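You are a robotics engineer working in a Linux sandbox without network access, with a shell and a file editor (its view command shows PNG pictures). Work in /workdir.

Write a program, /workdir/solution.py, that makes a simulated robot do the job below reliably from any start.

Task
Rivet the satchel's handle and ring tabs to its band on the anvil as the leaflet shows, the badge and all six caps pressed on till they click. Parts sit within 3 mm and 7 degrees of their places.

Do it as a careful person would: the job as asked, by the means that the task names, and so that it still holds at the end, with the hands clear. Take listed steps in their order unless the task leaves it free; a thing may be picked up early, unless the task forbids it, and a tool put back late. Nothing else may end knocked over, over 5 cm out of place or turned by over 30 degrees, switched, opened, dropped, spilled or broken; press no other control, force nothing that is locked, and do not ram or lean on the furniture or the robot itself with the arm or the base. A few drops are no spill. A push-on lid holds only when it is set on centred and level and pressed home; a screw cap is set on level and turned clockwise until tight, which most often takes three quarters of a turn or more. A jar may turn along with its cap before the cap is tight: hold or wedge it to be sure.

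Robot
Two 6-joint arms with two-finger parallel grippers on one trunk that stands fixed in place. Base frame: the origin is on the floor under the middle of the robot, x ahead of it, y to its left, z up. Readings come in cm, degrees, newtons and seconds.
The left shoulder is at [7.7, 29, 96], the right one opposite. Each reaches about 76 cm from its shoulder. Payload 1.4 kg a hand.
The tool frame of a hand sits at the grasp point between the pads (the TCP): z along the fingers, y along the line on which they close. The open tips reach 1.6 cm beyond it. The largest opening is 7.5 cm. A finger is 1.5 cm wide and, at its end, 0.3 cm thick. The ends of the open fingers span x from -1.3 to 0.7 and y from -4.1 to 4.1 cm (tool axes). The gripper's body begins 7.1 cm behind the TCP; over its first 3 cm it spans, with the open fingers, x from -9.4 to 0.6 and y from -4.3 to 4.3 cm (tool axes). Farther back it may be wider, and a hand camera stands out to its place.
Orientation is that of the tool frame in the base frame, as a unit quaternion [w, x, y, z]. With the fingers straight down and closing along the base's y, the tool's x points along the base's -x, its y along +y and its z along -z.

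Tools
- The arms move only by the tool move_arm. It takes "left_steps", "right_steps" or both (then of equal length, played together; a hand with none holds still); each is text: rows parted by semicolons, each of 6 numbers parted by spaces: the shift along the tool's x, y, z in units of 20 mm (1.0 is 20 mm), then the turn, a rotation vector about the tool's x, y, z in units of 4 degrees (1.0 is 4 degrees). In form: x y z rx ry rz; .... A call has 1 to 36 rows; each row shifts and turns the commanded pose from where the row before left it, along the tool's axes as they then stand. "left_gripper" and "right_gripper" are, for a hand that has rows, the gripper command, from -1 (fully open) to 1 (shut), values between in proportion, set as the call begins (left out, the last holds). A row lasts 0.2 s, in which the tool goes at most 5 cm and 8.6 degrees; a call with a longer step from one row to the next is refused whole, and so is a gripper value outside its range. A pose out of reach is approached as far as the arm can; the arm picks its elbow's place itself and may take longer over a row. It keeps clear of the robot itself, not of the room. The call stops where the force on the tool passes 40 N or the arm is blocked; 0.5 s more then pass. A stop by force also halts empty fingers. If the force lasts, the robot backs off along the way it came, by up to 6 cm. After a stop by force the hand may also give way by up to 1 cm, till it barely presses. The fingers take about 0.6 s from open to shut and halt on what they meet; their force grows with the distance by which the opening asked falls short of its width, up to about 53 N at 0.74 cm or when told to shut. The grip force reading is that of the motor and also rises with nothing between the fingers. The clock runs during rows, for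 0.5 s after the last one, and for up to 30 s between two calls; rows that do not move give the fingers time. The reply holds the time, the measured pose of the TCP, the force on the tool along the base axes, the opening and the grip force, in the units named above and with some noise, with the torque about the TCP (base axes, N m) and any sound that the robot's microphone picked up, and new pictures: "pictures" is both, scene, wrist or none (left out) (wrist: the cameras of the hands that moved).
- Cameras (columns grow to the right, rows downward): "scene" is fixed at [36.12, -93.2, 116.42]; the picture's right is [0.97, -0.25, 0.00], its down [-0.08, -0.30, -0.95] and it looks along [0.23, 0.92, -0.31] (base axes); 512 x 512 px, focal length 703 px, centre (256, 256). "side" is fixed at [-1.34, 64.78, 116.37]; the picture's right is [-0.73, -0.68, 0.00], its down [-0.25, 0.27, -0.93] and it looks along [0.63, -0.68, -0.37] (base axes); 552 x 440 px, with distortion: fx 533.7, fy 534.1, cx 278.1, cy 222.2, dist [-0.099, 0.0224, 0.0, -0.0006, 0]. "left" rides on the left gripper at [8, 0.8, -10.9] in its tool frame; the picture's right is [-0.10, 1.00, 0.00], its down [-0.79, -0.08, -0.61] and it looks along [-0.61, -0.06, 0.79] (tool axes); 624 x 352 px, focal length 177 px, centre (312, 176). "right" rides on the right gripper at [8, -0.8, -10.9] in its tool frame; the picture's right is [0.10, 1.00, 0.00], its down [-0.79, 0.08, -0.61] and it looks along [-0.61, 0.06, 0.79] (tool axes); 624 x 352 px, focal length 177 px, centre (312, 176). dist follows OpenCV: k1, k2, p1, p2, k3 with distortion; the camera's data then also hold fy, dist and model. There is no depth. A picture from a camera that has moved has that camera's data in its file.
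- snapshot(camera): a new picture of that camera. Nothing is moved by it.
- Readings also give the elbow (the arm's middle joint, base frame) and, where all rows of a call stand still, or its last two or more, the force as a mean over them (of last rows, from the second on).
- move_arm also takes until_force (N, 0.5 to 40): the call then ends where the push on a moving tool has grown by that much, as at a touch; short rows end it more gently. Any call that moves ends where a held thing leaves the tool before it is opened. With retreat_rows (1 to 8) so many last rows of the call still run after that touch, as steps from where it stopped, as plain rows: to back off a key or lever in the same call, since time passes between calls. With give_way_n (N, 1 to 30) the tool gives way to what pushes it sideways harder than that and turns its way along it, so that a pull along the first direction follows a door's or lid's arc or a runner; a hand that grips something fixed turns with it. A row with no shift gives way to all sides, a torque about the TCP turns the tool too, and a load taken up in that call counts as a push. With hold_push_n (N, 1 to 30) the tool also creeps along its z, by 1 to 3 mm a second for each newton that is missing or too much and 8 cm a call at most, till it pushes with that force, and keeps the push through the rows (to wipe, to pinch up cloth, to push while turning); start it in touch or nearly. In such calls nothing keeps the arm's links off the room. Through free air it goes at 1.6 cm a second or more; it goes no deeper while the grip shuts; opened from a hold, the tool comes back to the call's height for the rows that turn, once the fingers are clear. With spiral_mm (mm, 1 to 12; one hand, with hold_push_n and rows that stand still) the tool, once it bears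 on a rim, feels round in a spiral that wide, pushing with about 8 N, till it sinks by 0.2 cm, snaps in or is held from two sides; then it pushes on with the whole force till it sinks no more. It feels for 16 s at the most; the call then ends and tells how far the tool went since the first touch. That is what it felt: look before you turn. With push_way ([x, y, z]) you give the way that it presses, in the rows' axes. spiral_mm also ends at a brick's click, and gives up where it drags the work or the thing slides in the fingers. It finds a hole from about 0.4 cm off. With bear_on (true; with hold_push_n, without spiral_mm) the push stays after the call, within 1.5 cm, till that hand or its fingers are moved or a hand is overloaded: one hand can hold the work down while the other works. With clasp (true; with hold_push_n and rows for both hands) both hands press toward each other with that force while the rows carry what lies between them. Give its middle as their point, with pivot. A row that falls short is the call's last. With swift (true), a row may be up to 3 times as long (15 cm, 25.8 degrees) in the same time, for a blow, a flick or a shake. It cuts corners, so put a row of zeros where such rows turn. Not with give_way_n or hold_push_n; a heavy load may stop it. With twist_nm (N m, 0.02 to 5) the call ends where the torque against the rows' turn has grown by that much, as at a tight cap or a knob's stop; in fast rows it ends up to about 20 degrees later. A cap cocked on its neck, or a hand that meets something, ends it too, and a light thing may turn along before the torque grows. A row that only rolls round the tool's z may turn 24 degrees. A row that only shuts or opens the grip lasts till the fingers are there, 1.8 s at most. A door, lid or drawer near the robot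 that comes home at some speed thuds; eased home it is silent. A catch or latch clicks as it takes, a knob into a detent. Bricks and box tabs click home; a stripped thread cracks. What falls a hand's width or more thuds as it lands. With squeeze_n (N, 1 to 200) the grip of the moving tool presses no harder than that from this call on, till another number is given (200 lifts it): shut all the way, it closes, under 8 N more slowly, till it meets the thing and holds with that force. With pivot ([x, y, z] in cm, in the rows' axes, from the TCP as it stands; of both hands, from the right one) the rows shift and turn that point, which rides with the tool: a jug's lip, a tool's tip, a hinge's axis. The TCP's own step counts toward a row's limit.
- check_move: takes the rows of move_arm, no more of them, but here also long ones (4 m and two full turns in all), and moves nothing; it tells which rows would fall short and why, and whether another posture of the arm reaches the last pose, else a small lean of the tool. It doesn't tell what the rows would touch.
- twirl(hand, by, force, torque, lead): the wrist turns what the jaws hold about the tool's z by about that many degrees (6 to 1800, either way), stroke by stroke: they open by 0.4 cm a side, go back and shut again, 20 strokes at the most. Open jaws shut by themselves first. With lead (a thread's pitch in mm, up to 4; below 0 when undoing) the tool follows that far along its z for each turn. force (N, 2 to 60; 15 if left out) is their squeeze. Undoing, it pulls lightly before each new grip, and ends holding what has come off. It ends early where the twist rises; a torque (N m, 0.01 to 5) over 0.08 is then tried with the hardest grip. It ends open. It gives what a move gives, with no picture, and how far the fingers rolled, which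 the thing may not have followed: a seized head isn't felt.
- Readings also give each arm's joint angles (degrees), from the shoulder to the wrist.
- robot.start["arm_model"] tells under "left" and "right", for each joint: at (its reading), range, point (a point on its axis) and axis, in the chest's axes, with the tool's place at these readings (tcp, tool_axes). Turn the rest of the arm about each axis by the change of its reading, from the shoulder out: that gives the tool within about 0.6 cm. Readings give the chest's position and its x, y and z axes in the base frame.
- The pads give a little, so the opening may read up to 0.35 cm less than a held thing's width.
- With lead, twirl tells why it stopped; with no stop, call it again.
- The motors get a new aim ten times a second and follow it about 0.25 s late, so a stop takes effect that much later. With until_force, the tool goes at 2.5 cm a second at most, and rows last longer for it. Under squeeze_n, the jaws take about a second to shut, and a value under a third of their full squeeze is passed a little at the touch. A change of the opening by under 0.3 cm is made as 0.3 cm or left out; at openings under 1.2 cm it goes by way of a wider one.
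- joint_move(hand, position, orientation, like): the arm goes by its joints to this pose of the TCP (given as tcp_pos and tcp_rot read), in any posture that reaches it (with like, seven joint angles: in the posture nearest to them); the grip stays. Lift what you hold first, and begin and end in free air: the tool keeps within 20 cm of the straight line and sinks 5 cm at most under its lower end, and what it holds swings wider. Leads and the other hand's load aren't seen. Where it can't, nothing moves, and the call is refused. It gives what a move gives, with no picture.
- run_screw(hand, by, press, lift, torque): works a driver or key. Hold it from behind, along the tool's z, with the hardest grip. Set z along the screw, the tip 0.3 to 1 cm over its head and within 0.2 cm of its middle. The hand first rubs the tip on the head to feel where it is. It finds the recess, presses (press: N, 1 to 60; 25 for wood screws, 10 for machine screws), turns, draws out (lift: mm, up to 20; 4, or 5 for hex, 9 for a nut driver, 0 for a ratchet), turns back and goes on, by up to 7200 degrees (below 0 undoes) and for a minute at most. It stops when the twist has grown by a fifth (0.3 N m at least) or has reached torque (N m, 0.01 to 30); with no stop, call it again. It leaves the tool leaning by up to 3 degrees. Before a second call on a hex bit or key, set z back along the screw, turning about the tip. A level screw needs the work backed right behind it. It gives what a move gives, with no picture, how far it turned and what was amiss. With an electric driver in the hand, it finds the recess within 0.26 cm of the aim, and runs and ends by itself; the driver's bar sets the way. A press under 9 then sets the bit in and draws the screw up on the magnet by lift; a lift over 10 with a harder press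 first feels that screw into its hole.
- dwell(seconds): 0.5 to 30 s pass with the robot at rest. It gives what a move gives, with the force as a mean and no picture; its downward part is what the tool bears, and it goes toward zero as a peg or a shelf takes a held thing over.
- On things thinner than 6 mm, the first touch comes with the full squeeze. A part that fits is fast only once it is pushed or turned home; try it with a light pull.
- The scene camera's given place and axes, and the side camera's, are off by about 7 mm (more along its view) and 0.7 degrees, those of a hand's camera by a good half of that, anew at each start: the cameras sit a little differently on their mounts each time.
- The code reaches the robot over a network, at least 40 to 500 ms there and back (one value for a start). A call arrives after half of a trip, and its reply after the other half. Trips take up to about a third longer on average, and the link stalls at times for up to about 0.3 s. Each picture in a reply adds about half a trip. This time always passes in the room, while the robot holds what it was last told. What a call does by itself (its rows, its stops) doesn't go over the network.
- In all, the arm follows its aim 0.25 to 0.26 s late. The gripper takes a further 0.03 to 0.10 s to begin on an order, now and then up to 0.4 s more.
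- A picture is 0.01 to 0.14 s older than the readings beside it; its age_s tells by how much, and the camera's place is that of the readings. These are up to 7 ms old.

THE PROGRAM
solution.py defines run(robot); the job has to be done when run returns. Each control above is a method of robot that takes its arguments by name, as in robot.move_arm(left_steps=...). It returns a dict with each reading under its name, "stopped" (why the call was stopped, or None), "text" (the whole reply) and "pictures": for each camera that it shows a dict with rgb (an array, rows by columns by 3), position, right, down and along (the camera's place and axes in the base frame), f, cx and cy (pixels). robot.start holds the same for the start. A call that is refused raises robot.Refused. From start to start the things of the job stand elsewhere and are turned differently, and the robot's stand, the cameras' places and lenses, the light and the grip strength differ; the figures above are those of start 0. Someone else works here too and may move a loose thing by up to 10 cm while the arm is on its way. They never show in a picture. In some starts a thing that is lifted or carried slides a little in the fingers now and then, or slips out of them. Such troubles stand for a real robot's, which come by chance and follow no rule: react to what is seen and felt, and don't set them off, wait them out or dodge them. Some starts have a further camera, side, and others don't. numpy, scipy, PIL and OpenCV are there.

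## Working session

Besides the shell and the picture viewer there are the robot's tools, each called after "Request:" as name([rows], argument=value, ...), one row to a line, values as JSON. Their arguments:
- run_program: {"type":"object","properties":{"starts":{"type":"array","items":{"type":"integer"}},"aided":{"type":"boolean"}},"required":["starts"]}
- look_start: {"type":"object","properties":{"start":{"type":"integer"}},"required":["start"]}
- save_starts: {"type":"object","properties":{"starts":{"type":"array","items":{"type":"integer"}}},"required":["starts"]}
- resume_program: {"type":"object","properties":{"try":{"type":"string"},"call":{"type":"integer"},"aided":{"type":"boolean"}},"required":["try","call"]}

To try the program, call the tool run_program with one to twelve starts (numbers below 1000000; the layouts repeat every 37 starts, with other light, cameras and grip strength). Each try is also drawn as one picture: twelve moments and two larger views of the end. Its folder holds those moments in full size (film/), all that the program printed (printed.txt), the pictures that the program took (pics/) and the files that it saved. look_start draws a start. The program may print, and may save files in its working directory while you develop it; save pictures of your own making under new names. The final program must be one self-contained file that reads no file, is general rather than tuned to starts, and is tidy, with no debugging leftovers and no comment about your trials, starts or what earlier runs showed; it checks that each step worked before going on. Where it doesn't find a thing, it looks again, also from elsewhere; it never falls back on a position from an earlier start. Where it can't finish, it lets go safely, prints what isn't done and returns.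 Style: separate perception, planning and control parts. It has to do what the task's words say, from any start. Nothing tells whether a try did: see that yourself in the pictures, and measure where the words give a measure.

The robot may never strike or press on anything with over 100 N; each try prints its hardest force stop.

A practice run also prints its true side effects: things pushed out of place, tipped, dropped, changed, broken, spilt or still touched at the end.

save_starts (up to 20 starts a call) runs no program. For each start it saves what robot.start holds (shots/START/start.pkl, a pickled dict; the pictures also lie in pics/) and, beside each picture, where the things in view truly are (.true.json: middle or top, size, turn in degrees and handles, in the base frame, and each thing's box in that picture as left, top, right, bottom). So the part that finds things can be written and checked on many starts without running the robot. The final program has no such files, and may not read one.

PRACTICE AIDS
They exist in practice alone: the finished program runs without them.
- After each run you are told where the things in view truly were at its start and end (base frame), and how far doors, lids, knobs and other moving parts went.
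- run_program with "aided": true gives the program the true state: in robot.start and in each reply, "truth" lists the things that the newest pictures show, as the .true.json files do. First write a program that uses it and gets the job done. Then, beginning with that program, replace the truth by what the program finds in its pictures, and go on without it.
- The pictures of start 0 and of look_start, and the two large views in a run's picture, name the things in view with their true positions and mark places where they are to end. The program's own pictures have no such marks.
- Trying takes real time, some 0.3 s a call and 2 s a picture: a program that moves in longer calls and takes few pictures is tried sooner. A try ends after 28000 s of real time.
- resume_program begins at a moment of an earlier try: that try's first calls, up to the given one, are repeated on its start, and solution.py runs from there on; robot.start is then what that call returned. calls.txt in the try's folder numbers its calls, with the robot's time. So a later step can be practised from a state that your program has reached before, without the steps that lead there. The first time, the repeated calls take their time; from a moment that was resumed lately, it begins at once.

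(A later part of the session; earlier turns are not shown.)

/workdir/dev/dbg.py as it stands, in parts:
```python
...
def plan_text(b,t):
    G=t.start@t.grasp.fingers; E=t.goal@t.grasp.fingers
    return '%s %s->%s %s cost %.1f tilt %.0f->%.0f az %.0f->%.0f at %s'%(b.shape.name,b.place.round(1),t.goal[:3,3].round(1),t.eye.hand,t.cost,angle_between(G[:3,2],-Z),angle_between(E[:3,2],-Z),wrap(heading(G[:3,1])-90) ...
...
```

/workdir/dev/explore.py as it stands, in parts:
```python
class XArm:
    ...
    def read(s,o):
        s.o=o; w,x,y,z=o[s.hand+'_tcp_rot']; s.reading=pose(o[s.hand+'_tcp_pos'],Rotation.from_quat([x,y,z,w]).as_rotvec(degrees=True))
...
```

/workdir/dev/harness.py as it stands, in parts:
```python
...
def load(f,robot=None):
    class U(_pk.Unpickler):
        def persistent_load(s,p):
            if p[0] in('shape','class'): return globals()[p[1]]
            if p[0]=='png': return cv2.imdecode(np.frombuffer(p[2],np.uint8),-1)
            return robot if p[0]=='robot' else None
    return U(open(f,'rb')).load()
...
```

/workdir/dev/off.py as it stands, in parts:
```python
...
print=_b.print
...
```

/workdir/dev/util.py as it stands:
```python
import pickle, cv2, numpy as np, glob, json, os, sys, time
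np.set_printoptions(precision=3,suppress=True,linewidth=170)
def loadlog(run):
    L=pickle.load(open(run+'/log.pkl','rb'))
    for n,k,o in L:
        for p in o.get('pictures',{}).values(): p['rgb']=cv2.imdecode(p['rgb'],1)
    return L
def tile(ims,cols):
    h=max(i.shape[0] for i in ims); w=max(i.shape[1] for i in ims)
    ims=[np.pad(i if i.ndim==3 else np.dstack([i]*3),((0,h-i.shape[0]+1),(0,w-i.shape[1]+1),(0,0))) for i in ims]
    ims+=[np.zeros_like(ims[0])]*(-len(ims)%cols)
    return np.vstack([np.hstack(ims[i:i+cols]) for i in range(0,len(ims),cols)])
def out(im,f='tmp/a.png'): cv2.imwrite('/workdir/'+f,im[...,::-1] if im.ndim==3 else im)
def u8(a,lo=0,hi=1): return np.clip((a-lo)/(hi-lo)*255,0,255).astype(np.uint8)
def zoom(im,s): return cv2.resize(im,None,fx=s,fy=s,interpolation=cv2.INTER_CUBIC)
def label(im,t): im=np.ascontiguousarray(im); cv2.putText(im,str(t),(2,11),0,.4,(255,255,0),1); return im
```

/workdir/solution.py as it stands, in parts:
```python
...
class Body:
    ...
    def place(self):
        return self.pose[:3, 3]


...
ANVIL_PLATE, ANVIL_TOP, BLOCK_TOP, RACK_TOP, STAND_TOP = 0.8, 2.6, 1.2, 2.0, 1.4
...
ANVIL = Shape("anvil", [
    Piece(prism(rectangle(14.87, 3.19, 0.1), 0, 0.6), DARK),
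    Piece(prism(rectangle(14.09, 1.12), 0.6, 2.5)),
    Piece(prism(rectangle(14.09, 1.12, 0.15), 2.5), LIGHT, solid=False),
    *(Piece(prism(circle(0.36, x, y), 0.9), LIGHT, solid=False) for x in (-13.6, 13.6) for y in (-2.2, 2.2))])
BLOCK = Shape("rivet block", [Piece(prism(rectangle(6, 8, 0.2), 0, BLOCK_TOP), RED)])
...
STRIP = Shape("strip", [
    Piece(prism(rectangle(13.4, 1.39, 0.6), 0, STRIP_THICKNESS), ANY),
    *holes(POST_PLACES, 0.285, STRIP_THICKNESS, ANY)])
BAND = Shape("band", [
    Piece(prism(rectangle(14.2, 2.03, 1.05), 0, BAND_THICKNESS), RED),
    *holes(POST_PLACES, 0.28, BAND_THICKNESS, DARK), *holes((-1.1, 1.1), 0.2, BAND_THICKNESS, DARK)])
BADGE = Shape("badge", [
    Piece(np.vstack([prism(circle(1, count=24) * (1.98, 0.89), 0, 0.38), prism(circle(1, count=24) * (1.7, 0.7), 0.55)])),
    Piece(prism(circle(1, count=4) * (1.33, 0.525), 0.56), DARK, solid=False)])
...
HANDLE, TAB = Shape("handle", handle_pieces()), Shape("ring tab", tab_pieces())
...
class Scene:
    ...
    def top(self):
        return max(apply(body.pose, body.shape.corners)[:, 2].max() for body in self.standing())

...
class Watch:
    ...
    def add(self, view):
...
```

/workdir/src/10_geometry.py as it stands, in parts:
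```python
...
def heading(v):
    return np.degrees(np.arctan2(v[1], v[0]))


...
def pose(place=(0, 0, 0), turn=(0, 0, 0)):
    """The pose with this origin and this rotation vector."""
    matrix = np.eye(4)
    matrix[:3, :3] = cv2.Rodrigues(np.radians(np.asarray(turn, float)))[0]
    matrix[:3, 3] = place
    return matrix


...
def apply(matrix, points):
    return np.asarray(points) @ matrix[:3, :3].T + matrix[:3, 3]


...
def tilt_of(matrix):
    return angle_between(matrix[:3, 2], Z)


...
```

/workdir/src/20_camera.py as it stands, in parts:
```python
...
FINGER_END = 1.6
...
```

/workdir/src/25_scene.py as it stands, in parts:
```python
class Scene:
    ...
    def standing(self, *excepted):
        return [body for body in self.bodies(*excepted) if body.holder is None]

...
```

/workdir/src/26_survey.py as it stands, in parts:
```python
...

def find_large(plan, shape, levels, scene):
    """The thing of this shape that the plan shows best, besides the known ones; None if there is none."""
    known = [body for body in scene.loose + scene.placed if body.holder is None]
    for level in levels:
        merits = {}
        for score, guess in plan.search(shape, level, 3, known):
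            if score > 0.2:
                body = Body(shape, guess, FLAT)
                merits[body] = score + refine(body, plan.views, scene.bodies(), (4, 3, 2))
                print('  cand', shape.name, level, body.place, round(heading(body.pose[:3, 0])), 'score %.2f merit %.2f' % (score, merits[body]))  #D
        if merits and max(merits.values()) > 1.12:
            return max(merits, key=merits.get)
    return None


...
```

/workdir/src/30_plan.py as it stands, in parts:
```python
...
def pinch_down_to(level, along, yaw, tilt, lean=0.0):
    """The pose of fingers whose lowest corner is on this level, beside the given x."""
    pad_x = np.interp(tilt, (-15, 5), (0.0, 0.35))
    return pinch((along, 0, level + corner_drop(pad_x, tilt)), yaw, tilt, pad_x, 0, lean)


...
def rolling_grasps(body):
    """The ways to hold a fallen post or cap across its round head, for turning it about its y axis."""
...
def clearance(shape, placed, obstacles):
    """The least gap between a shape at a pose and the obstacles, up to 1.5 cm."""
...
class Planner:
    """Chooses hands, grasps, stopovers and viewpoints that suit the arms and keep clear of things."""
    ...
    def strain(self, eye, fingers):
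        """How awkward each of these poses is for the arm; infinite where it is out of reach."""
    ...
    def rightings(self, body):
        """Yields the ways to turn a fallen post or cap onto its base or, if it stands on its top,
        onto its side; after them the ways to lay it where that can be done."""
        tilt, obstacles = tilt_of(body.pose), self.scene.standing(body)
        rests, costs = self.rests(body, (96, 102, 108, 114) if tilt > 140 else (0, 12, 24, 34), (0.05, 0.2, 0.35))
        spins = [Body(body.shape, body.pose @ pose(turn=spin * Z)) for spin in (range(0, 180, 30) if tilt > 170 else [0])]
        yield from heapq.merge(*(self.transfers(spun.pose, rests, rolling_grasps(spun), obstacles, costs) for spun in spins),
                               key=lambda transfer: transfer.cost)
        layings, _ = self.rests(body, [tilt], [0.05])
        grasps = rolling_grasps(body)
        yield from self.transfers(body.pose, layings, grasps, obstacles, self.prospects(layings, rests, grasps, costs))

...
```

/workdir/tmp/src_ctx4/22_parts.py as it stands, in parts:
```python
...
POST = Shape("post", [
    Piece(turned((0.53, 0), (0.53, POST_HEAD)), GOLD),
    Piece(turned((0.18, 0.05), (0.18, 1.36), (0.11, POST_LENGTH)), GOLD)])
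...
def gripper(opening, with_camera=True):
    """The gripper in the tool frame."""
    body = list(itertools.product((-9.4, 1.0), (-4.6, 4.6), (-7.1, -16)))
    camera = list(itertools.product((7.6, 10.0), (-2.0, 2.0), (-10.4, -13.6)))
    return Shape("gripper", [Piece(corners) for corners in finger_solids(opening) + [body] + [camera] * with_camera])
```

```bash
                and self.scene.count(*ROUND) >= 2 * len(POST_PLACES))

    def search(self, place):
        """Looks for the missing parts, first round a place and then farther off, until all are found."""
        places = self.planner.sweep_places()
        place = np.r_[place[:2], max(places[0][2], level_at(place, self.scene.supports()) + 0.5)]
        views = []
        for spot in [place, *sorted(places, key=lambda other: norm(other - place))]:
            views += self.hands.look_round(spot, 3)
            take_stock(self.scene, views)
            if self.complete():
                break
        else:
            take_stock(self.scene, views + self.hands.tour())
        stock(self)  #D
        self.examine_doubtful()

    def examine(self, body):
        """Looks closely at a loose post or cap, to be sure what it is and how it lies."""
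        views = self.hands.look_round(apply(body.pose, body.shape.middle), 3, [body])
        self.scene.forget(body)
        score, found = reidentify(body, views, self.scene.standing())
        print('EXAMINED', describe((0, body)), '->', describe((score, found)), TR(self.hands.arm, found))  #D
        if score > 0.5:
            found.examined = True
            self.scene.loose.append(found)

    def examine_doubtful(self):
        """Examines the fallen posts and caps, and the last found of a kind of which there seem too many."""
        for body in [body for body in self.scene.loose if body.shape in ROUND and tilt_of(body.pose) > 35]:
            if not body.examined:
                self.examine(body)
        for body in self.scene.loose[::-1]:
            if body.shape in ROUND and not body.examined and self.scene.count(body.shape) > len(POST_PLACES):
                self.examine(body)

    # ---- Moving the parts

    def relay(self, body, transfers):
        """Moves a part to another place on the table."""
        transfer = self.hands.first_possible(transfers)
        if transfer is None:
            raise Trouble("no hand gets at a %s" % body.shape.name)
        print('RELAY', plan_text(body, transfer), 'tilt %.0f -> %.0f' % (tilt_of(body.pose), tilt_of(transfer.goal)))  #D
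        self.hands.pick(body, transfer)
        self.release_slot(body)
        self.hands.carry()
        self.hands.set_down(transfer.goal)
        if body.shape in ROUND:
            self.examine(body)
        else:
            body.pose = pose((*body.place[:2], TABLE), heading(body.pose[:3, 0]) * Z)

    def release_slot(self, body):
        """Counts a part as loose."""
        self.scene.forget(body)
        self.scene.loose.append(body)
        for slot in self.slots:
            if slot.part is body:
                slot.part, slot.done = None, False

    def shift(self, body, goals):
        """Stands a fallen part up, or moves an upright one to where it gets to the goals more easily."""
        self.relay(body, self.planner.rightings(body) if tilt_of(body.pose) > 35 else self.planner.stopovers(body, goals))

    def clear_anvil(self):
        for _ in range(6):
            for body in self.planner.in_the_way()[:1]:
                self.shift(body, [goal for slot in self.slots if slot.shape is body.shape for goal in slot.goals(self.scene)])

    def take_for(self, slot):
        """Takes up the part that suits the slot best, after moving it about if need be."""
        goals = slot.goals(self.scene)
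        for attempt in range(5):
            parts = [slot.part] if slot.part else [body for body in self.scene.loose if body.shape is slot.shape]
            upright = [body for body in parts if tilt_of(body.pose) <= 35]
            if not parts:
                self.search(self.scene.anvil.place)
            elif not upright:
                self.shift(parts[0], goals)
            else:
                costs = self.planner.prospects([body.pose for body in upright], goals, grasps_of(slot.shape))
                upright = [upright[k] for k in np.argsort(costs)[:3]]
                options = heapq.merge(*(self.planner.deliveries(body, goals) for body in upright), key=lambda t: t.cost)
                transfer = self.hands.first_possible(options)
                if transfer is None or transfer.cost > 8:
                    stopover = next(self.planner.stopovers(upright[0], goals), None)
                    if transfer is None or attempt < 2 and stopover and stopover.cost + 4 < transfer.cost:
                        self.shift(upright[0], goals)
                        continue
                body = next(body for body in upright if body.pose is transfer.start)
                print('PLAN', str(slot)[4:25], plan_text(body, transfer))  #D
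                self.hands.pick(body, transfer)
                return self.release_slot(body)
        raise Trouble("no %s can be taken up" % slot.shape.name)

    def fit(self, slot):
        """Puts the held part in its slot and lets it go."""
        hands, body, anvil = self.hands, self.hands.held, self.scene.anvil.pose

        def above(height):
            return lambda: shifted(slot.home(self.scene, hands.transfer.goal), height * Z)

        def sunk(depth):
            return lambda errors: errors[:, 2].max() < -depth

        hands.carry(2.5 * X if slot.shape in (STRIP, BAND) else 0 * X)
        if slot.shape is POST:
            hands.feel_for(above(DIMPLE_DEPTH), sunk(0.11), 0.2, -0.45 * np.sign(slot.along) * anvil[:3, 0], [0 * Z])
        elif slot.shape is CAP:
            hands.feel_for(above(0.6), sunk(0.17), 0.3, 0.4 * X, [0 * Z])
        elif slot.shape is BADGE:
            hands.feel_for(above(PIN_LENGTH), lambda errors: norm(errors[:, :2]).max() < 0.08, 0.15, 0.4 * X, [-X, X])
        else:
            holes = [(anchor.along - slot.along) * X for anchor in (slot.anchors[0], slot.anchors[-1])]
            hands.feel_for(above(POST_TIP - slot.height), sunk(0.25), 0.45, 0 * X, holes)
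            hands.arm.reach(hands.carrying(above({STRIP: 0.6, BAND: 0.4}.get(slot.shape, 0.1))()))
        hands.let_go()
        self.scene.loose.remove(body)
        self.scene.placed.append(body)
        slot.part = body

    # ---- Checking

    def inspect(self, slots):
        """Looks at the parts of neighbouring slots; returns those slots whose parts do not sit well."""
        place = np.mean([self.scene.on_anvil(slot.along, slot.height + 0.5)[:3, 3] for slot in slots], 0)
        views = self.hands.look_round(place, 3, [slot.part for slot in slots])
        for slot in slots:
            slot.part.pose = slot.home(self.scene, slot.part.pose)
        askew = []
        for slot in slots:
            body = slot.part
            home = body.pose
            spread, tilt, rise = {POST: ((0.3, 0.3, 0.1, 15, 15, 0), 7, 0.3), CAP: ((0.3, 0.3, 0.3, 10, 10, 0), 14, 0.45),
                                  BADGE: ((0.3, 0.3, 0.3, 10, 10, 5), 9, 0.25), TAB: ((0.3, 0.3, 0.3, 5, 5, 8), 6, 0.25)
                                  }.get(slot.shape, ((0.3, 0.3, 0.3, 3, 3, 3), 4, 0.25))
            match = refine_from([shifted(home, height * Z) for height in (0, 0.5, 1.0)], body, views, self.scene.bodies(), spread, 0.6)
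            error = twist_between(home, body.pose)
            print(' RESULT', str(slot)[4:25], 'q %.2f' % match, error, TR(self.hands.arm, body), 'call', self.hands.arm.robot.n)  #D
            if match < 0.4:
                raise Astray(body, home[:3, 3])
            if norm(error[:2]) > 0.25 or error[2] > rise or norm(error[3:5]) > tilt or slot.shape not in ROUND and abs(error[5]) > 4.5:
                askew.append(slot)
            elif slot.shape is POST:
                body.pose = pose((*body.place[:2], home[2, 3]))
                body.expect((0.3, 0.3, 0, 0, 0, 0))
                refine(body, views, self.scene.bodies(), (2, 1.5))
        return askew

    def try_step(self, slots):
        """Fills the slots, or those whose parts do not sit well; tells whether the step is done."""
        if slots[0].shape is STRIP:
            self.clear_anvil()
        for slot in slots:
            if slot.part is None:
                self.take_for(slot)
                self.fit(slot)
        askew = self.inspect(slots)
        for slot in askew:
            self.take_for(slot)
            self.fit(slot)
        if not askew and slots[0].shape in (BADGE, CAP):
            GAP[0] = 0.35 * (self.slots.index(slots[0]) % 2)  #D
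            return self.hands.press_home(slots[0].part)
        return not askew

    def recover(self, trouble):
        """Frees the hand, and finds what has gone astray."""
        hands = self.hands
        print('TROUBLE', trouble, 'call', hands.arm.robot.n)  #D
        hands.arm.lift(3)
        if hands.held:
            hands.go(hands.carrying(shifted(hands.transfer.start, 3 * Z)))
            hands.set_down(hands.transfer.start)
        if isinstance(trouble, Astray):
            self.release_slot(trouble.body)
            self.scene.forget(trouble.body)
            self.search(trouble.place)

    def do_step(self, slots):
        trouble = None
        for _ in range(8):
            try:
                if trouble:
                    self.recover(trouble)
                trouble = None
                if self.try_step(slots):
                    for slot in slots:
                        slot.done = True
                    return
            except Trouble as new:
                trouble = new
        raise trouble or Trouble("it does not stay in its place")

    def work(self):
        self.survey()
        for slots in self.steps:
            self.do_step(slots)
            print('STEP DONE', slots[0], 'call', self.hands.arm.robot.n, 'real %.0f' % (_time.time() - T0))  #D

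    def leave(self):
        """Lets go of what is held and takes the hands away."""
        if self.hands.held:
            self.recover(None)
        self.hands.park()


def run(robot):
    robot = Recorder(robot)  #D
    job = Job(robot)
    try:
        job.work()
    except Trouble as trouble:
        print("Stopped: %s." % trouble)
    except Exception: print(_tb.format_exc())  #D
    dump(dict(job=job, V=VV), 'end.pkl')  #D
    job.leave()
    for slot in job.slots:
        if not slot.done:
            print("Not done: %s." % slot)
E
python3 - <<'E'
s=open('/workdir/src/20_camera.py').read()
s=s.replace("        self.expect(spread)\n\n    def expect","        self.examined = False\n        self.expect(spread)\n\n    def expect")
open('/workdir/src/20_camera.py','w').write(s)
E
cat > dev/dbg.py <<'E'
T0=_time.time(); GAP=[0]; FORCES=(18,22,26,30,34,38,43,48,54,60)
_TN={'post':'rivet post','cap':'rivet cap','strip':'stiffening strip','band':'leather band','handle':'leather handle','ring tab':'ring tab','badge':'oval badge'}
def _truth(a,b,near):
    L=[t for t in a.reply.get('truth',[]) if t['name']==_TN[b.shape.name]]
    return min(L,key=lambda t:norm(np.array(t['centre'])-near)) if L else None
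def TR(a,b):
    P=b.pose if b.holder is None else a.fingers@b.pose; t=_truth(a,b,P[:3,3])
    return t and 'T %s y%d t%d'%(t['centre'],t['yaw'],t['tilt'])
def terr(a,b,v):
    P=outer_frame(v,b); m=apply(P,b.shape.middle); t=_truth(a,b,m)
    return t and 'T-est %s t%d/%d'%(np.array(t['centre'])-m,t['tilt'],tilt_of(P))
def describe(p): return '%s %s t%d %.2f'%(p[1].shape.name,p[1].place.round(1),tilt_of(p[1].pose),p[0])
def dmatch(b):
    r=[]
    for ax in (0,1):
        w=[(s.linearise()[2][:,:3]@b.pose[:3,ax])**2 for s in b.sightings]; r.append(sum((x*s.hits()).sum() for x,s in zip(w,b.sightings))/max(sum(x.sum() for x in w),1e-9))
    return 'qx %.2f qy %.2f'%tuple(r)
def plan_text(b,t):
    G=t.start@t.grasp.fingers; E=t.goal@t.grasp.fingers
    return '%s %s->%s %s cost %.1f tilt %.0f->%.0f az %.0f->%.0f at %s'%(b.shape.name,b.place.round(1),t.goal[:3,3].round(1),t.eye.hand,t.cost,angle_between(G[:3,2],-Z),angle_between(E[:3,2],-Z),wrap(heading(G[:3,1])-90),wrap(heading(E[:3,1])-90),t.grasp.point_in_part.round(1))
def stock(job):
    print('ANVIL',job.scene.anvil.place,round(heading(job.scene.anvil.pose[:3,0]),1),'call',job.hands.arm.robot.n)
    print('STOCK',*['%s(%.1f,%.1f,%.1f%s)'%(b.shape.name,*b.place,' t%d'%tilt_of(b.pose) if tilt_of(b.pose)>5 else '') for b in job.scene.loose])
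E
cat > mk.sh <<'E'
#!/bin/sh
cd /workdir; cat src/*.py dev/harness.py dev/dbg.py "$@" > solution.py; python3 -m py_compile solution.py
E
echo "exec(open('/workdir/dev/dbg.py').read())" >> dev/off.py; ./mk.sh; python3 -m pyflakes solution.py 2>&1 | head
cat > tmp/t5.py <<'E'
import sys; sys.path.insert(0,'dev')
from off import *
import off
for k in map(int,sys.argv[1:]):
    L,eyes,V=getviews('runs/009_start%d'%k); off.print=lambda *a,**k:None
    sc=read_scene(V); take_stock(sc,V); recalibrate(sc,V); P=Planner(sc,list(eyes.values())); print('==',k,sc.anvil.place,[b.shape.name for b in P.in_the_way()])
    dump(dict(sc=sc,eyes=eyes),'tmp/sc%d.pkl'%k)
    for p in P.sweep_places():
        t0=time.time(); print('  view',p,[[round(c,1) for c,e,T in itertools.islice(P.view_poses(e,p,[],0),1)] for e in P.eyes],'%.1f'%(time.time()-t0))
    for st in leaflet_steps():
        s=st[0]
        if s.shape is CAP and s.along!=12.1: continue
        B=[b for b in sc.loose if b.shape is s.shape and tilt_of(b.pose)<35]
        if not B: continue
        t0=time.time(); c=P.prospects([b.pose for b in B],s.goals(sc),grasps_of(s.shape)); b=B[c.argmin()]; t=next(P.deliveries(b,s.goals(sc)),None)
        print('  ',t and plan_text(b,t),'%.1fs'%(time.time()-t0))
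    for b in sc.loose:
        if tilt_of(b.pose)>35:
            t0=time.time(); t=next(P.rightings(b),None); print('  R',t and plan_text(b,t),round(tilt_of(b.pose)),t and round(tilt_of(t.goal)),'%.1fs'%(time.time()-t0))
    t0=time.time(); t=next(P.stopovers(B[0],s.goals(sc))); print('  S',plan_text(B[0],t),'%.1fs'%(time.time()-t0))
E
python3 tmp/t5.py 0 > tmp/o1.txt 2>&1 & python3 tmp/t5.py 22 > tmp/o2.txt 2>&1; wait; cat tmp/o1.txt; grep -v view tmp/o2.txt
```

```text
python3.13: No module named pyflakes
== 0 [51.7  -1.73 74.  ] []
  view [39.7  20.27 75.5 ] [[np.float64(3.2)], [np.float64(4.3)]] 0.1
  view [61.7  20.27 75.5 ] [[np.float64(3.3)], []] 0.1
  view [61.7   6.27 75.5 ] [[np.float64(4.1)], []] 0.1
  view [39.7   6.27 75.5 ] [[np.float64(3.2)], [np.float64(3.0)]] 0.1
  view [39.7  -9.73 75.5 ] [[np.float64(3.2)], [np.float64(3.0)]] 0.1
  view [61.7  -9.73 75.5 ] [[], [np.float64(3.7)]] 0.1
  view [ 61.7  -25.73  75.5 ] [[], [np.float64(3.1)]] 0.1
  view [ 39.7  -25.73  75.5 ] [[], [np.float64(3.0)]] 0.1
   post [33.7 -9.  74. ]->[51.7 10.4 76.4] left cost 0.2 tilt 15->15 az -120->-30 at [-0.2 -0.3  0.8] 0.1s
   post [ 43.4 -19.8  74. ]->[ 51.7 -13.8  76.4] right cost 2.3 tilt 0->0 az 90->120 at [0.  0.3 0.6] 0.7s
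   strip [52.5 29.2 76. ]->[51.7 -1.7 76.6] left cost 1.9 tilt 35->35 az 10->-90 at [-0.7  0.  -0. ] 0.3s
   band [53.6 22.6 76. ]->[51.7 -1.7 76.8] left cost 1.3 tilt 35->35 az 10->-90 at [-0.7  0.  -0. ] 0.2s
   ring tab [39.5 12.3 74. ]->[51.7 10.4 77.1] left cost 1.3 tilt 15->15 az 19->-90 at [1.2 0.  0.6] 0.0s
   ring tab [39.5 12.3 74. ]->[ 51.7 -13.8  77.1] right cost 1.5 tilt 25->25 az 19->90 at [1.3 0.  0.7] 0.0s
   badge [39.   2.3 75.4]->[51.7 -1.7 77.1] right cost 1.7 tilt 35->35 az 56->90 at [0.3 0.  0.5] 0.0s
   handle [68.9  2.3 74. ]->[51.7 -1.7 77.1] left cost 6.2 tilt 48->48 az -89->-71 at [-0.2 -0.6  3.9] 0.0s
   cap [ 35.4 -17.6  74. ]->[51.7 10.4 77.4] left cost 0.8 tilt 30->30 az -75->15 at [ 0.1 -0.3  0.5] 0.1s
  R cap [46.3  2.1 74.5]->[35.7 16.3 74.6] left cost 2.2 tilt 27->27 az -143->-120 at [0.2 0.  0.5] 90 90 1.7s
  R cap [47.4  7.3 74.6]->[35.7  8.3 74.6] right cost 6.1 tilt 45->45 az 9->75 at [-0.   0.   0.8] 90 90 1.0s
  R post [ 55.  -25.1  74.5]->[35.7 -3.7 74.6] right cost 11.0 tilt 9->9 az -4->-45 at [0.2 0.  0.4] 106 106 0.4s
  S cap [ 35.4 -17.6  74. ]->[ 39.7 -13.7  74. ] right cost 0.1 tilt 5->5 az 0->0 at [0.3 0.  0.2] 0.3s
== 22 [47.15 -1.28 74.  ] []
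   post [30.6 -7.1 74. ]->[47.1 10.8 76.4] left cost 0.1 tilt 5->5 az -15->-90 at [ 0.3 -0.1  0.7] 0.2s
   post [ 42.8 -28.9  75.1]->[ 47.2 -13.4  76.4] right cost 0.1 tilt 5->5 az 105->90 at [-0.1  0.3  0.7] 0.3s
   strip [45.5 31.7 76. ]->[47.1 -1.3 76.6] left cost 1.0 tilt 20->20 az 6->-90 at [-0.7  0.  -0.2] 0.3s
   band [46.2 25.1 76. ]->[47.1 -1.3 76.8] left cost 0.5 tilt 20->20 az 6->-90 at [-0.7  0.  -0.2] 0.2s
   badge [40.4  1.4 75.4]->[47.1 -1.3 77.1] right cost 0.6 tilt 25->25 az 87->90 at [0.3 0.  0.4] 0.0s
   handle [ 56.6 -13.4  74. ]->[47.1 -1.3 77.1] right cost 0.6 tilt 26->26 az 62->87 at [ 0.4 -0.1  3.7] 0.0s
   cap [35.6 -1.2 74. ]->[47.1 10.8 77.4] left cost 0.0 tilt 5->5 az -45->45 at [ 0.2 -0.2  0.2] 0.1s
  R cap [ 51.1 -29.   74.9]->[ 33.1 -13.3  75. ] right cost 0.6 tilt 9->9 az 0->60 at [-0.2 -0.   0.7] 180 180 0.5s
  S cap [35.6 -1.2 74. ]->[31.1  4.7 74. ] left cost 0.0 tilt 5->5 az -0->0 at [0.3 0.  0.2] 0.3s
```

```bash
cd /workdir && cat > tmp/t6.py <<'E'
import sys; sys.path.insert(0,'dev')
from off import *
S=load('tmp/sc22.pkl'); sc=S['sc']; P=Planner(sc,list(S['eyes'].values()))
b=[b for b in sc.loose if tilt_of(b.pose)>35][0]; print(b.pose)
rests,costs=P.rests(b,(96,102,108,114),(.05,.2,.35)); G=rolling_grasps(b); H=np.array([g.fingers for g in G])
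for e in P.eyes:
    print(P.strain(e,b.pose@H)); print((P.strain(e,np.array(rests)[:,None]@H)+np.reshape(costs,(-1,1))).min(0))
print([round(clearance(gripper(2.4),b.pose@g.fingers,sc.standing(b)),2) for g in G])
c=gripper(2.0).corners
for t in (-33,-30,-27,42,45,48,51): 
    F=pinch_down_to(.1,0,0,t); z=apply(F,c)[:,2]; print(t,(z-np.interp(FINGER_END-c[:,2],(0,6),(.06,.45))).min().round(2))
E
python3 tmp/t6.py
```

```text
[[ -1.    -0.     0.    51.08]
 [ -0.     1.     0.   -28.99]
 [ -0.     0.    -1.    74.93]
 [  0.     0.     0.     1.  ]]
[inf inf inf inf inf inf inf inf inf inf inf inf inf inf inf inf inf inf inf inf inf inf inf inf inf inf]
[0.59 1.04 1.6   inf  inf  inf  inf  inf  inf  inf  inf  inf  inf  inf  inf  inf  inf  inf  inf  inf  inf  inf  inf  inf 1.15 0.59]
[ inf  inf  inf  inf 2.87 0.38 0.   0.   0.   0.   0.   0.   0.08  inf  inf  inf  inf  inf  inf  inf  inf  inf  inf  inf  inf  inf]
[0.59 1.04 1.6   inf  inf  inf  inf  inf  inf  inf  inf  inf  inf  inf  inf  inf  inf  inf  inf  inf  inf  inf  inf  inf 1.15 0.59]
[np.float64(0.68), np.float64(0.67), np.float64(0.59), np.float64(0.64), np.float64(0.73), np.float64(0.71), np.float64(0.63), np.float64(0.53), np.float64(0.43), np.float64(0.34), np.float64(0.25), np.float64(0.17), np.float64(0.05), np.float64(-0.45), np.float64(-0.39), np.float64(-0.26), np.float64(-0.14), np.float64(-0.13), np.float64(-0.12), np.float64(0.04), np.float64(0.18), np.float64(0.27), np.float64(0.36), np.float64(0.46), np.float64(0.58), np.float64(0.64)]
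-33 -0.31
-30 0.04
-27 0.04
42 0.04
45 0.04
48 0.04
51 -0.03
```

```bash
cd /workdir && sed -i 's/range(0, 180, 30) if tilt > 170/range(0, 360, 30) if tilt > 170/' src/30_plan.py && cat > tmp/t6.py <<'E'
import sys; sys.path.insert(0,'dev')
from off import *
for k in (0,22):
  S=load('tmp/sc%d.pkl'%k); sc=S['sc']; P=Planner(sc,list(S['eyes'].values()))
  for b in [b for b in sc.loose if tilt_of(b.pose)>35]:
    for i in range(4):
        t0=time.time(); t=next(P.rightings(b)); g=tilt_of(t.goal); low=apply(t.goal,b.shape.corners)[:,2].min()-74
        print(plan_text(b,t),round(tilt_of(b.pose)),'->',round(g),'drop %.2f'%low,'%.1fs'%(time.time()-t0))
        if g<40: break
        tl,h=(106,.53) if b.shape is POST else (90,.6) if g<140 else (180,.95)
        b.pose=pose((*t.goal[:2,3],74+h),(heading(t.goal[:3,1])-90)*Z)@pose(turn=tl*Y)
E
python3 tmp/t6.py
```

```text
cap [46.3  2.1 74.5]->[35.7 16.3 74.6] left cost 2.2 tilt 27->27 az -143->-120 at [0.2 0.  0.5] 90 -> 90 drop 0.05 1.6s
cap [35.7 16.3 74.6]->[35.7 16.3 74.4] left cost 4.2 tilt 27->29 az -120->-120 at [ 0.1 -0.   0.1] 90 -> 34 drop 0.05 0.8s
cap [47.4  7.3 74.6]->[43.7  0.3 74.6] right cost 6.1 tilt 45->45 az 9->75 at [-0.   0.   0.8] 90 -> 90 drop 0.05 1.0s
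cap [43.7  0.3 74.6]->[43.7  8.3 74.3] left cost 1.9 tilt 45->21 az -105->-135 at [-0.  0.  0.] 90 -> 24 drop 0.05 0.3s
post [ 55.  -25.1  74.5]->[ 45.7 -17.7  74.6] right cost 11.0 tilt 9->9 az -4->-75 at [0.2 0.  0.4] 106 -> 106 drop 0.05 0.5s
post [ 45.7 -17.7  74.5]->[ 45.7 -17.7  74.6] right cost 4.8 tilt 45->27 az 105->120 at [ 0.   0.  -0.3] 106 -> 34 drop 0.35 0.2s
cap [ 51.1 -29.   74.9]->[41.1 -9.3 74.8] right cost 4.2 tilt 39->27 az 0->135 at [ 0.3 -0.   0.4] 180 -> 114 drop 0.05 1.6s
cap [41.1 -9.3 74.6]->[35.1 -5.3 74.4] right cost 4.7 tilt 27->29 az 135->120 at [ 0.1 -0.   0.1] 90 -> 34 drop 0.05 0.8s
```

```bash
cd /workdir && ./mk.sh
```

```text
(no output)
```

Request:
run_program(starts=[4,5,3], aided=true)

```text
start 4: the program crashed; ended at 117 s after 24 calls; force stops 0; side effects: none; picture: runs/034_start4/film.png
truly, at the start (base frame, cm): stiffening strip middle [47.9, 24.6, 76.1], turned -12.0 degrees; leather band middle [46.5, 18.0, 76.2], turned -12.0 degrees; rivet post middle [32.1, -9.2, 74.8], turned 42.0 degrees; rivet post middle [53.7, -29.2, 74.8], turned 164.0 degrees; rivet post middle [58.3, -28.6, 74.8], turned 136.0 degrees; rivet post middle [43.7, -26.7, 76.0], turned 90.0 degrees; rivet post middle [28.6, -22.9, 74.8], turned -14.0 degrees; rivet post middle [50.6, -26.6, 74.8], turned 11.0 degrees; leather handle middle [60.0, -12.8, 76.7], turned 90.0 degrees; ring tab middle [30.5, -31.5, 75.5], turned 86.0 degrees; ring tab middle [36.1, 8.5, 75.5], turned -14.0 degrees; rivet cap middle [40.2, -21.5, 74.5], turned -1.0 degrees; rivet cap middle [54.4, -13.8, 74.5], turned -117.0 degrees; rivet cap middle [34.0, -14.3, 74.5], turned 100.0 degrees; rivet cap middle [52.9, -23.0, 74.5],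 turned -72.0 degrees; rivet cap middle [37.5, -17.2, 74.5], turned 142.0 degrees
truly, at the end (base frame, cm): stiffening strip middle [47.9, 24.6, 76.1], turned -12.0 degrees; leather band middle [46.5, 18.0, 76.2], turned -12.0 degrees; rivet post middle [32.1, -9.2, 74.8], turned 42.0 degrees; rivet post middle [53.7, -29.2, 74.8], turned 164.0 degrees; rivet post middle [58.3, -28.6, 74.8], turned 136.0 degrees; rivet post middle [43.7, -26.7, 76.0], turned 90.0 degrees; rivet post middle [28.6, -22.9, 74.8], turned -14.0 degrees; rivet post middle [50.6, -26.6, 74.8], turned 11.0 degrees; leather handle middle [60.0, -12.8, 76.7], turned 90.0 degrees; ring tab middle [30.5, -31.5, 75.5], turned 86.0 degrees; ring tab middle [36.1, 8.5, 75.5], turned -14.0 degrees; rivet cap middle [40.2, -21.5, 74.5], turned -1.0 degrees; rivet cap middle [54.4, -13.8, 74.5], turned -117.0 degrees; rivet cap middle [34.0, -14.3, 74.5], turned 100.0 degrees; rivet cap middle [52.9, -23.0, 74.5], turned -72.0 degrees; rivet cap middle [37.5, -17.2, 74.5], turned 142.0 degrees
  cand anvil 0 [46.92 -6.16 74.  ] 90 score 0.70 merit 1.64
  cand anvil 0 [46.91 -3.95 74.  ] 90 score 0.60 merit 1.35
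  cand anvil 0 [ 46.93 -10.17  74.  ] 90 score 0.58 merit 1.32
  cand rivet block 0 [ 41.63 -31.02  74.  ] 90 score 0.93 merit 1.56
  cand rivet block 0 [ 39.07 -31.01  74.  ] 91 score 0.61 merit 0.93
  cand rivet block 0 [ 43.84 -30.9   74.  ] 92 score 0.59 merit 0.86
  cand band 2.0 [45.9  17.92 76.  ] -12 score 0.88 merit 1.65
  cand band 2.0 [43.74 18.39 76.  ] -12 score 0.75 merit 1.28
  cand band 2.0 [48.03 17.45 76.  ] -12 score 0.75 merit 1.29
  cand strip 2.0 [47.32 24.48 76.  ] -12 score 0.75 merit 1.59
  cand strip 2.0 [42.82 25.47 76.  ] -12 score 0.47 merit 1.03
  cand strip 2.0 [49.67 23.97 76.  ] -12 score 0.47 merit 1.16
  cand handle 0 [ 59.44 -13.07  74.  ] 90 score 0.84 merit 1.59
  cand handle 0 [ 70.46 -20.97  74.  ] 154 score 0.42 merit 0.58
  cand handle 0 [ 58.13 -10.34  74.  ] 141 score 0.39 merit 0.55
  cand badge 1.4 [ 39.44 -11.05  75.4 ] 98 score 0.84 merit 1.82
  cand badge 1.4 [53.62 59.9  75.4 ] 72 score 0.69 merit 1.06
  cand badge 1.4 [52.16 57.14 75.4 ] 56 score 0.65 merit 0.91
  cand ring tab 0 [35.04  8.5  74.  ] -14 score 0.93 merit 1.79
  cand ring tab 0 [ 29.92 -32.49  74.  ] 86 score 0.87 merit 1.69
  cand ring tab 0 [ 37.7  -11.12  74.  ] 9 score 0.57 merit 0.90
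  cand ring tab 0 [ 29.92 -32.49  74.  ] 86 score 0.87 merit 1.69
  cand ring tab 0 [ 37.7  -11.12  74.  ] 9 score 0.57 merit 0.90
  cand ring tab 0 [49.41 57.94 74.  ] 114 score 0.54 merit 0.85
Traceback (most recent call last):
  File "solution.py", line 2095, in run
    job.work()
    ~~~~~~~~^^
  File "solution.py", line 2079, in work
    self.survey()
    ~~~~~~~~~~~^^
  File "solution.py", line 1875, in survey
    views += self.hands.look_round(place, 2)
             ~~~~~~~~~~~~~~~~~~~~~^^^^^^^^^^
  File "solution.py", line 1685, in look_round
    views.append(self.see())
                 ~~~~~~~~^^
  File "solution.py", line 1667, in see
    VV.append(view)  #D
    ^^
NameError: name 'VV' is not defined

Traceback (most recent call last):
  File "solution.py", line 2099, in run
    dump(dict(job=job, V=VV), 'end.pkl')  #D
                         ^^
NameError: name 'VV' is not defined

start 5: the program crashed; ended at 124 s after 24 calls; force stops 0; side effects: none; picture: runs/034_start5/film.png
truly, at the start (base frame, cm): stiffening strip middle [59.6, 30.1, 76.1], turned -20.0 degrees; leather band middle [57.4, 23.8, 76.2], turned -20.0 degrees; rivet post middle [45.5, -27.7, 74.8], turned 73.0 degrees; rivet post middle [47.8, -9.4, 74.8], turned -14.0 degrees; rivet post middle [56.7, -28.1, 74.8], turned 173.0 degrees; rivet post middle [37.7, 8.2, 74.8], turned -122.0 degrees; rivet post middle [39.7, -21.3, 74.8], turned -47.0 degrees; rivet post middle [47.6, 5.7, 74.8], turned 75.0 degrees; leather handle middle [71.3, 4.9, 76.7], turned 102.0 degrees; ring tab middle [43.1, 7.3, 75.5], turned 167.0 degrees; ring tab middle [63.1, 0.4, 75.5], turned 175.0 degrees; rivet cap middle [40.7, -2.9, 74.5], turned -161.0 degrees; rivet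 cap middle [41.2, -9.6, 74.5], turned -24.0 degrees; rivet cap middle [65.2, -5.9, 74.5], turned -150.0 degrees; rivet cap middle [67.7, -19.9, 74.5], turned -91.0 degrees; rivet cap middle [50.5, -6.4, 74.5], turned 154.0 degrees
truly, at the end (base frame, cm): stiffening strip middle [59.6, 30.1, 76.1], turned -20.0 degrees; leather band middle [57.4, 23.8, 76.2], turned -20.0 degrees; rivet post middle [45.5, -27.7, 74.8], turned 73.0 degrees; rivet post middle [47.8, -9.4, 74.8], turned -14.0 degrees; rivet post middle [56.7, -28.1, 74.8], turned 173.0 degrees; rivet post middle [37.7, 8.2, 74.8], turned -122.0 degrees; rivet post middle [39.7, -21.3, 74.8], turned -47.0 degrees; rivet post middle [47.6, 5.7, 74.8], turned 75.0 degrees; leather handle middle [71.3, 4.9, 76.7], turned 102.0 degrees; ring tab middle [43.1, 7.3, 75.5], turned 167.0 degrees; ring tab middle [63.1, 0.4, 75.5], turned 175.0 degrees; rivet cap middle [40.7, -2.9, 74.5], turned -161.0 degrees; rivet cap middle [41.2, -9.6, 74.5], turned -24.0 degrees; rivet cap middle [65.2, -5.9, 74.5], turned -150.0 degrees; rivet cap middle [67.7, -19.9, 74.5], turned -91.0 degrees; rivet cap middle [50.5, -6.4, 74.5], turned 154.0 degrees
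 0 [56.92  5.93 74.  ] 90 score 0.29 merit 1.06
  cand rivet block 0 [ 51.58 -20.82  74.  ] 90 score 0.94 merit 1.57
  cand rivet block 0 [ 53.44 -20.81  74.  ] 90 score 0.61 merit 0.94
  cand rivet block 0 [ 49.28 -20.82  74.  ] 90 score 0.61 merit 0.90
  cand band 2.0 [56.81 23.77 76.  ] -20 score 0.86 merit 1.58
  cand band 2.0 [54.8 24.5 76. ] -20 score 0.74 merit 1.21
  cand band 2.0 [58.9  22.99 76.  ] -20 score 0.73 merit 1.20
  cand strip 2.0 [59.12 30.1  76.  ] -20 score 0.59 merit 1.48
  cand strip 2.0 [61.41 29.25 76.  ] -20 score 0.39 merit 1.12
  cand strip 2.0 [54.84 31.67 76.  ] -20 score 0.38 merit 0.98
  cand handle 0 [70.56  4.75 74.  ] 102 score 0.63 merit 1.27
  cand handle 0 [68.43  2.14 74.  ] 17 score 0.38 merit 0.69
  cand handle 0 [79.01 -7.76 74.  ] 145 score 0.37 merit 0.68
  cand badge 1.4 [47.13 -1.01 75.4 ] 99 score 0.65 merit 1.60
  cand badge 1.4 [73.67 41.26 75.4 ] 87 score 0.59 merit 1.16
  cand badge 1.4 [75.59 44.74 75.4 ] 33 score 0.59 merit 1.01
  cand ring tab 0 [43.05  7.07 74.  ] 168 score 0.71 merit 1.43
  cand ring tab 0 [45.42 -1.42 74.  ] 7 score 0.56 merit 0.97
  cand ring tab 0 [46.53 47.09 74.  ] -13 score 0.55 merit 0.90
  cand ring tab 0 [45.42 -1.42 74.  ] 7 score 0.56 merit 0.97
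  cand ring tab 0 [46.53 47.09 74.  ] -13 score 0.55 merit 0.90
  cand ring tab 0 [49.38 46.06 74.  ] 167 score 0.54 merit 0.95
  cand ring tab 1.2 [45.4 45.3 75.2] -5 score 0.48 merit 0.77
  cand ring tab 1.2 [48.46 44.09 75.2 ] 160 score 0.47 merit 0.83
  cand ring tab 1.2 [45.78 51.33 75.2 ] -16 score 0.43 merit 0.67
Traceback (most recent call last):
  File "solution.py", line 2095, in run
    job.work()
    ~~~~~~~~^^
  File "solution.py", line 2079, in work
    self.survey()
    ~~~~~~~~~~~^^
  File "solution.py", line 1875, in survey
    views += self.hands.look_round(place, 2)
             ~~~~~~~~~~~~~~~~~~~~~^^^^^^^^^^
  File "solution.py", line 1685, in look_round
    views.append(self.see())
                 ~~~~~~~~^^
  File "solution.py", line 1667, in see
    VV.append(view)  #D
    ^^
NameError: name 'VV' is not defined

Traceback (most recent call last):
  File "solution.py", line 2099, in run
    dump(dict(job=job, V=VV), 'end.pkl')  #D
                         ^^
NameError: name 'VV' is not defined

start 3: the program crashed; ended at 117 s after 24 calls; force stops 0; side effects: none; picture: runs/034_start3/film.png
truly, at the start (base frame, cm): stiffening strip middle [48.4, 37.7, 76.1], turned -6.0 degrees; leather band middle [47.7, 31.0, 76.2], turned -6.0 degrees; rivet post middle [35.2, 5.2, 74.8], turned -50.0 degrees; rivet post middle [52.8, -17.9, 74.8], turned 135.0 degrees; rivet post middle [45.5, -13.8, 76.0], turned -56.0 degrees; rivet post middle [31.9, 18.6, 74.8], turned 95.0 degrees; rivet post middle [41.0, 2.4, 74.8], turned 20.0 degrees; rivet post middle [41.4, -1.2, 74.8], turned -60.0 degrees; leather handle middle [64.1, -4.8, 76.7], turned 89.0 degrees; ring tab middle [28.3, -9.7, 75.5], turned 38.0 degrees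; ring tab middle [42.6, 19.5, 75.5], turned 164.0 degrees; rivet cap middle [55.7, 7.2, 74.5], turned 13.0 degrees; rivet cap middle [34.7, -4.2, 74.5], turned 111.0 degrees; rivet cap middle [45.0, -1.6, 75.3], turned -74.0 degrees; rivet cap middle [58.9, 10.4, 74.5], turned -16.0 degrees; rivet cap middle [30.2, -17.2, 74.5], turned 115.0 degrees
truly, at the end (base frame, cm): stiffening strip middle [48.4, 37.7, 76.1], turned -6.0 degrees; leather band middle [47.7, 31.0, 76.2], turned -6.0 degrees; rivet post middle [35.2, 5.2, 74.8], turned -50.0 degrees; rivet post middle [52.8, -17.9, 74.8], turned 135.0 degrees; rivet post middle [45.5, -13.8, 76.0], turned -56.0 degrees; rivet post middle [31.9, 18.6, 74.8], turned 95.0 degrees; rivet post middle [41.0, 2.4, 74.8], turned 20.0 degrees; rivet post middle [41.4, -1.2, 74.8], turned -60.0 degrees; leather handle middle [64.1, -4.8, 76.7], turned 89.0 degrees; ring tab middle [28.3, -9.7, 75.5], turned 38.0 degrees; ring tab middle [42.6, 19.5, 75.5], turned 164.0 degrees; rivet cap middle [55.7, 7.2, 74.5], turned 13.0 degrees; rivet cap middle [34.7, -4.2, 74.5], turned 111.0 degrees; rivet cap middle [45.0, -1.6, 75.3], turned -74.0 degrees; rivet cap middle [58.9, 10.4, 74.5], turned -16.0 degrees; rivet cap middle [30.2, -17.2, 74.5], turned 115.0 degrees
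  cand anvil 0 [46.37  9.04 74.  ] 90 score 0.67 merit 1.57
  cand anvil 0 [46.38  6.95 74.  ] 90 score 0.60 merit 1.35
  cand anvil 0 [46.36 11.59 74.  ] 90 score 0.57 merit 1.34
  cand rivet block 0 [ 40.6  -14.11  74.  ] 94 score 0.96 merit 1.67
  cand rivet block 0 [ 43.5  -13.87  74.  ] 95 score 0.62 merit 1.03
  cand rivet block 0 [ 37.11 -14.37  74.  ] 94 score 0.60 merit 0.98
  cand band 2.0 [46.66 31.23 76.  ] -6 score 0.88 merit 1.58
  cand band 2.0 [44.44 31.45 76.  ] -6 score 0.75 merit 1.20
  cand band 2.0 [48.88 31.01 76.  ] -6 score 0.75 merit 1.19
  cand strip 2.0 [47.31 37.96 76.  ] -6 score 0.55 merit 1.40
  cand strip 2.0 [44.84 38.2  76.  ] -6 score 0.38 merit 1.07
  cand strip 2.0 [51.83 37.52 76.  ] -6 score 0.37 merit 1.00
  cand handle 0 [63.1  -4.71 74.  ] 90 score 0.74 merit 1.44
  cand handle 0 [62.05 -2.41 74.  ] 142 score 0.35 merit 0.46
  cand handle 0 [76.49 -2.21 74.  ] 18 score 0.35 merit 0.59
  cand badge 1.4 [36.08  1.02 75.4 ] 90 score 0.67 merit 1.63
  cand badge 1.4 [63.58 47.15 75.4 ] 88 score 0.58 merit 1.13
  cand badge 1.4 [64.26 49.64 75.4 ] 47 score 0.52 merit 0.94
  cand ring tab 0 [42.12 19.53 74.  ] 164 score 0.75 merit 1.44
  cand ring tab 0 [ 26.89 -10.17  74.  ] 38 score 0.75 merit 1.52
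  cand ring tab 0 [34.31  1.   74.  ] 4 score 0.57 merit 0.85
  cand ring tab 0 [42.12 19.53 74.  ] 164 score 0.75 merit 1.44
  cand ring tab 0 [34.31  1.   74.  ] 4 score 0.57 merit 0.85
  cand ring tab 0 [37.71  1.   74.  ] 179 score 0.54 merit 0.93
Traceback (most recent call last):
  File "solution.py", line 2095, in run
    job.work()
    ~~~~~~~~^^
  File "solution.py", line 2079, in work
    self.survey()
    ~~~~~~~~~~~^^
  File "solution.py", line 1875, in survey
    views += self.hands.look_round(place, 2)
             ~~~~~~~~~~~~~~~~~~~~~^^^^^^^^^^
  File "solution.py", line 1685, in look_round
    views.append(self.see())
                 ~~~~~~~~^^
  File "solution.py", line 1667, in see
    VV.append(view)  #D
    ^^
NameError: name 'VV' is not defined

Traceback (most recent call last):
  File "solution.py", line 2099, in run
    dump(dict(job=job, V=VV), 'end.pkl')  #D
                         ^^
NameError: name 'VV' is not defined
```

```bash
cd /workdir && sed -i '1i print=dprint; VV=[]' dev/dbg.py && echo "print=_b.print" >> dev/off.py && cat > dev/lint.py <<'E'
import sys,symtable,builtins
src=open(sys.argv[1]).read(); top=symtable.symtable(src,'s','exec')
defined={s.get_name() for s in top.get_symbols() if s.is_assigned() or s.is_imported() or s.is_namespace()}|set(dir(builtins))
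used=set()
def walk(t):
    for s in t.get_symbols():
        if s.is_referenced() and (s.is_global() or t is top):
            used.add(s.get_name())
            if s.get_name() not in defined: print('UNDEFINED',s.get_name(),t.get_name())
    for c in t.get_children(): walk(c)
walk(top)
if len(sys.argv)>2: print('unused',sorted(defined-used-set(dir(builtins))))
E
echo 'python3 dev/lint.py solution.py' >> mk.sh && python3 - <<'E'
s=open('/workdir/src/26_survey.py').read()
s=s.replace('''def find_large(''','''# The least sum of pattern score and outline match at which a thing counts as found.
MERITS = {ANVIL: 1.0, BLOCK: 1.2, BAND: 1.3, STRIP: 1.2, HANDLE: 1.0, BADGE: 1.3, TAB: 1.1}


def find_large(''',1).replace("> 1.12","> MERITS[shape]").replace("(TAB: (2, (0, BLOCK_TOP))}\n\n\n#","(TAB: (2, (0, BLOCK_TOP))}\n\n#")
s=s.replace("                print('  cand', shape.name, level, body.place, round(heading(body.pose[:3, 0])), 'score %.2f merit %.2f' % (score, merits[body]))  #D\n","")
s=s.replace("        if merits and max(","        print('  cand', shape.name, level, [(b.place[:2].round(), round(float(m), 2)) for b, m in merits.items()])  #D\n        if merits and max(")
open('/workdir/src/26_survey.py','w').write(s)
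E
./mk.sh
```

```text
UNDEFINED self top
```

Request:
run_program(starts=[4], aided=true)

```text
start 4: the program ran to its end; ended at 535 s after 177 calls; force stops 0; side effects: none; picture: runs/035_start4/film.png
truly, at the start (base frame, cm): stiffening strip middle [47.9, 24.6, 76.1], turned -12.0 degrees; leather band middle [46.5, 18.0, 76.2], turned -12.0 degrees; rivet post middle [32.1, -9.2, 74.8], turned 42.0 degrees; rivet post middle [53.7, -29.2, 74.8], turned 164.0 degrees; rivet post middle [58.3, -28.6, 74.8], turned 136.0 degrees; rivet post middle [43.7, -26.7, 76.0], turned 90.0 degrees; rivet post middle [28.6, -22.9, 74.8], turned -14.0 degrees; rivet post middle [50.6, -26.6, 74.8], turned 11.0 degrees; leather handle middle [60.0, -12.8, 76.7], turned 90.0 degrees; ring tab middle [30.5, -31.5, 75.5], turned 86.0 degrees; ring tab middle [36.1, 8.5, 75.5], turned -14.0 degrees; rivet cap middle [40.2, -21.5, 74.5], turned -1.0 degrees; rivet cap middle [54.4, -13.8, 74.5], turned -117.0 degrees; rivet cap middle [34.0, -14.3, 74.5], turned 100.0 degrees; rivet cap middle [52.9, -23.0, 74.5], turned -72.0 degrees; rivet cap middle [37.5, -17.2, 74.5], turned 142.0 degrees
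truly, at the end (base frame, cm): stiffening strip middle [47.9, 24.6, 76.1], turned -12.0 degrees; leather band middle [46.5, 18.0, 76.2], turned -12.0 degrees; rivet post middle [47.5, 6.0, 77.2], turned 62.0 degrees; rivet post middle [47.5, 1.4, 77.2], turned 164.0 degrees; rivet post middle [47.5, 3.5, 77.2], turned 166.0 degrees; rivet post middle [47.5, -18.1, 77.2], turned 164.0 degrees; rivet post middle [47.5, -15.6, 77.2], turned 61.0 degrees; rivet post middle [50.6, -26.6, 74.8], turned 11.0 degrees; leather handle middle [60.0, -12.8, 76.7], turned 90.0 degrees; ring tab middle [30.5, -31.5, 75.5], turned 86.0 degrees; ring tab middle [36.1, 8.5, 75.5], turned -14.0 degrees; rivet cap middle [40.2, -21.5, 74.5], turned -1.0 degrees; rivet cap middle [54.4, -13.8, 74.5], turned -117.0 degrees; rivet cap middle [34.0, -14.3, 74.5], turned 100.0 degrees; rivet cap middle [52.9, -23.0, 74.5], turned -72.0 degrees; rivet cap middle [37.5, -17.2, 74.5], turned 142.0 degrees
```

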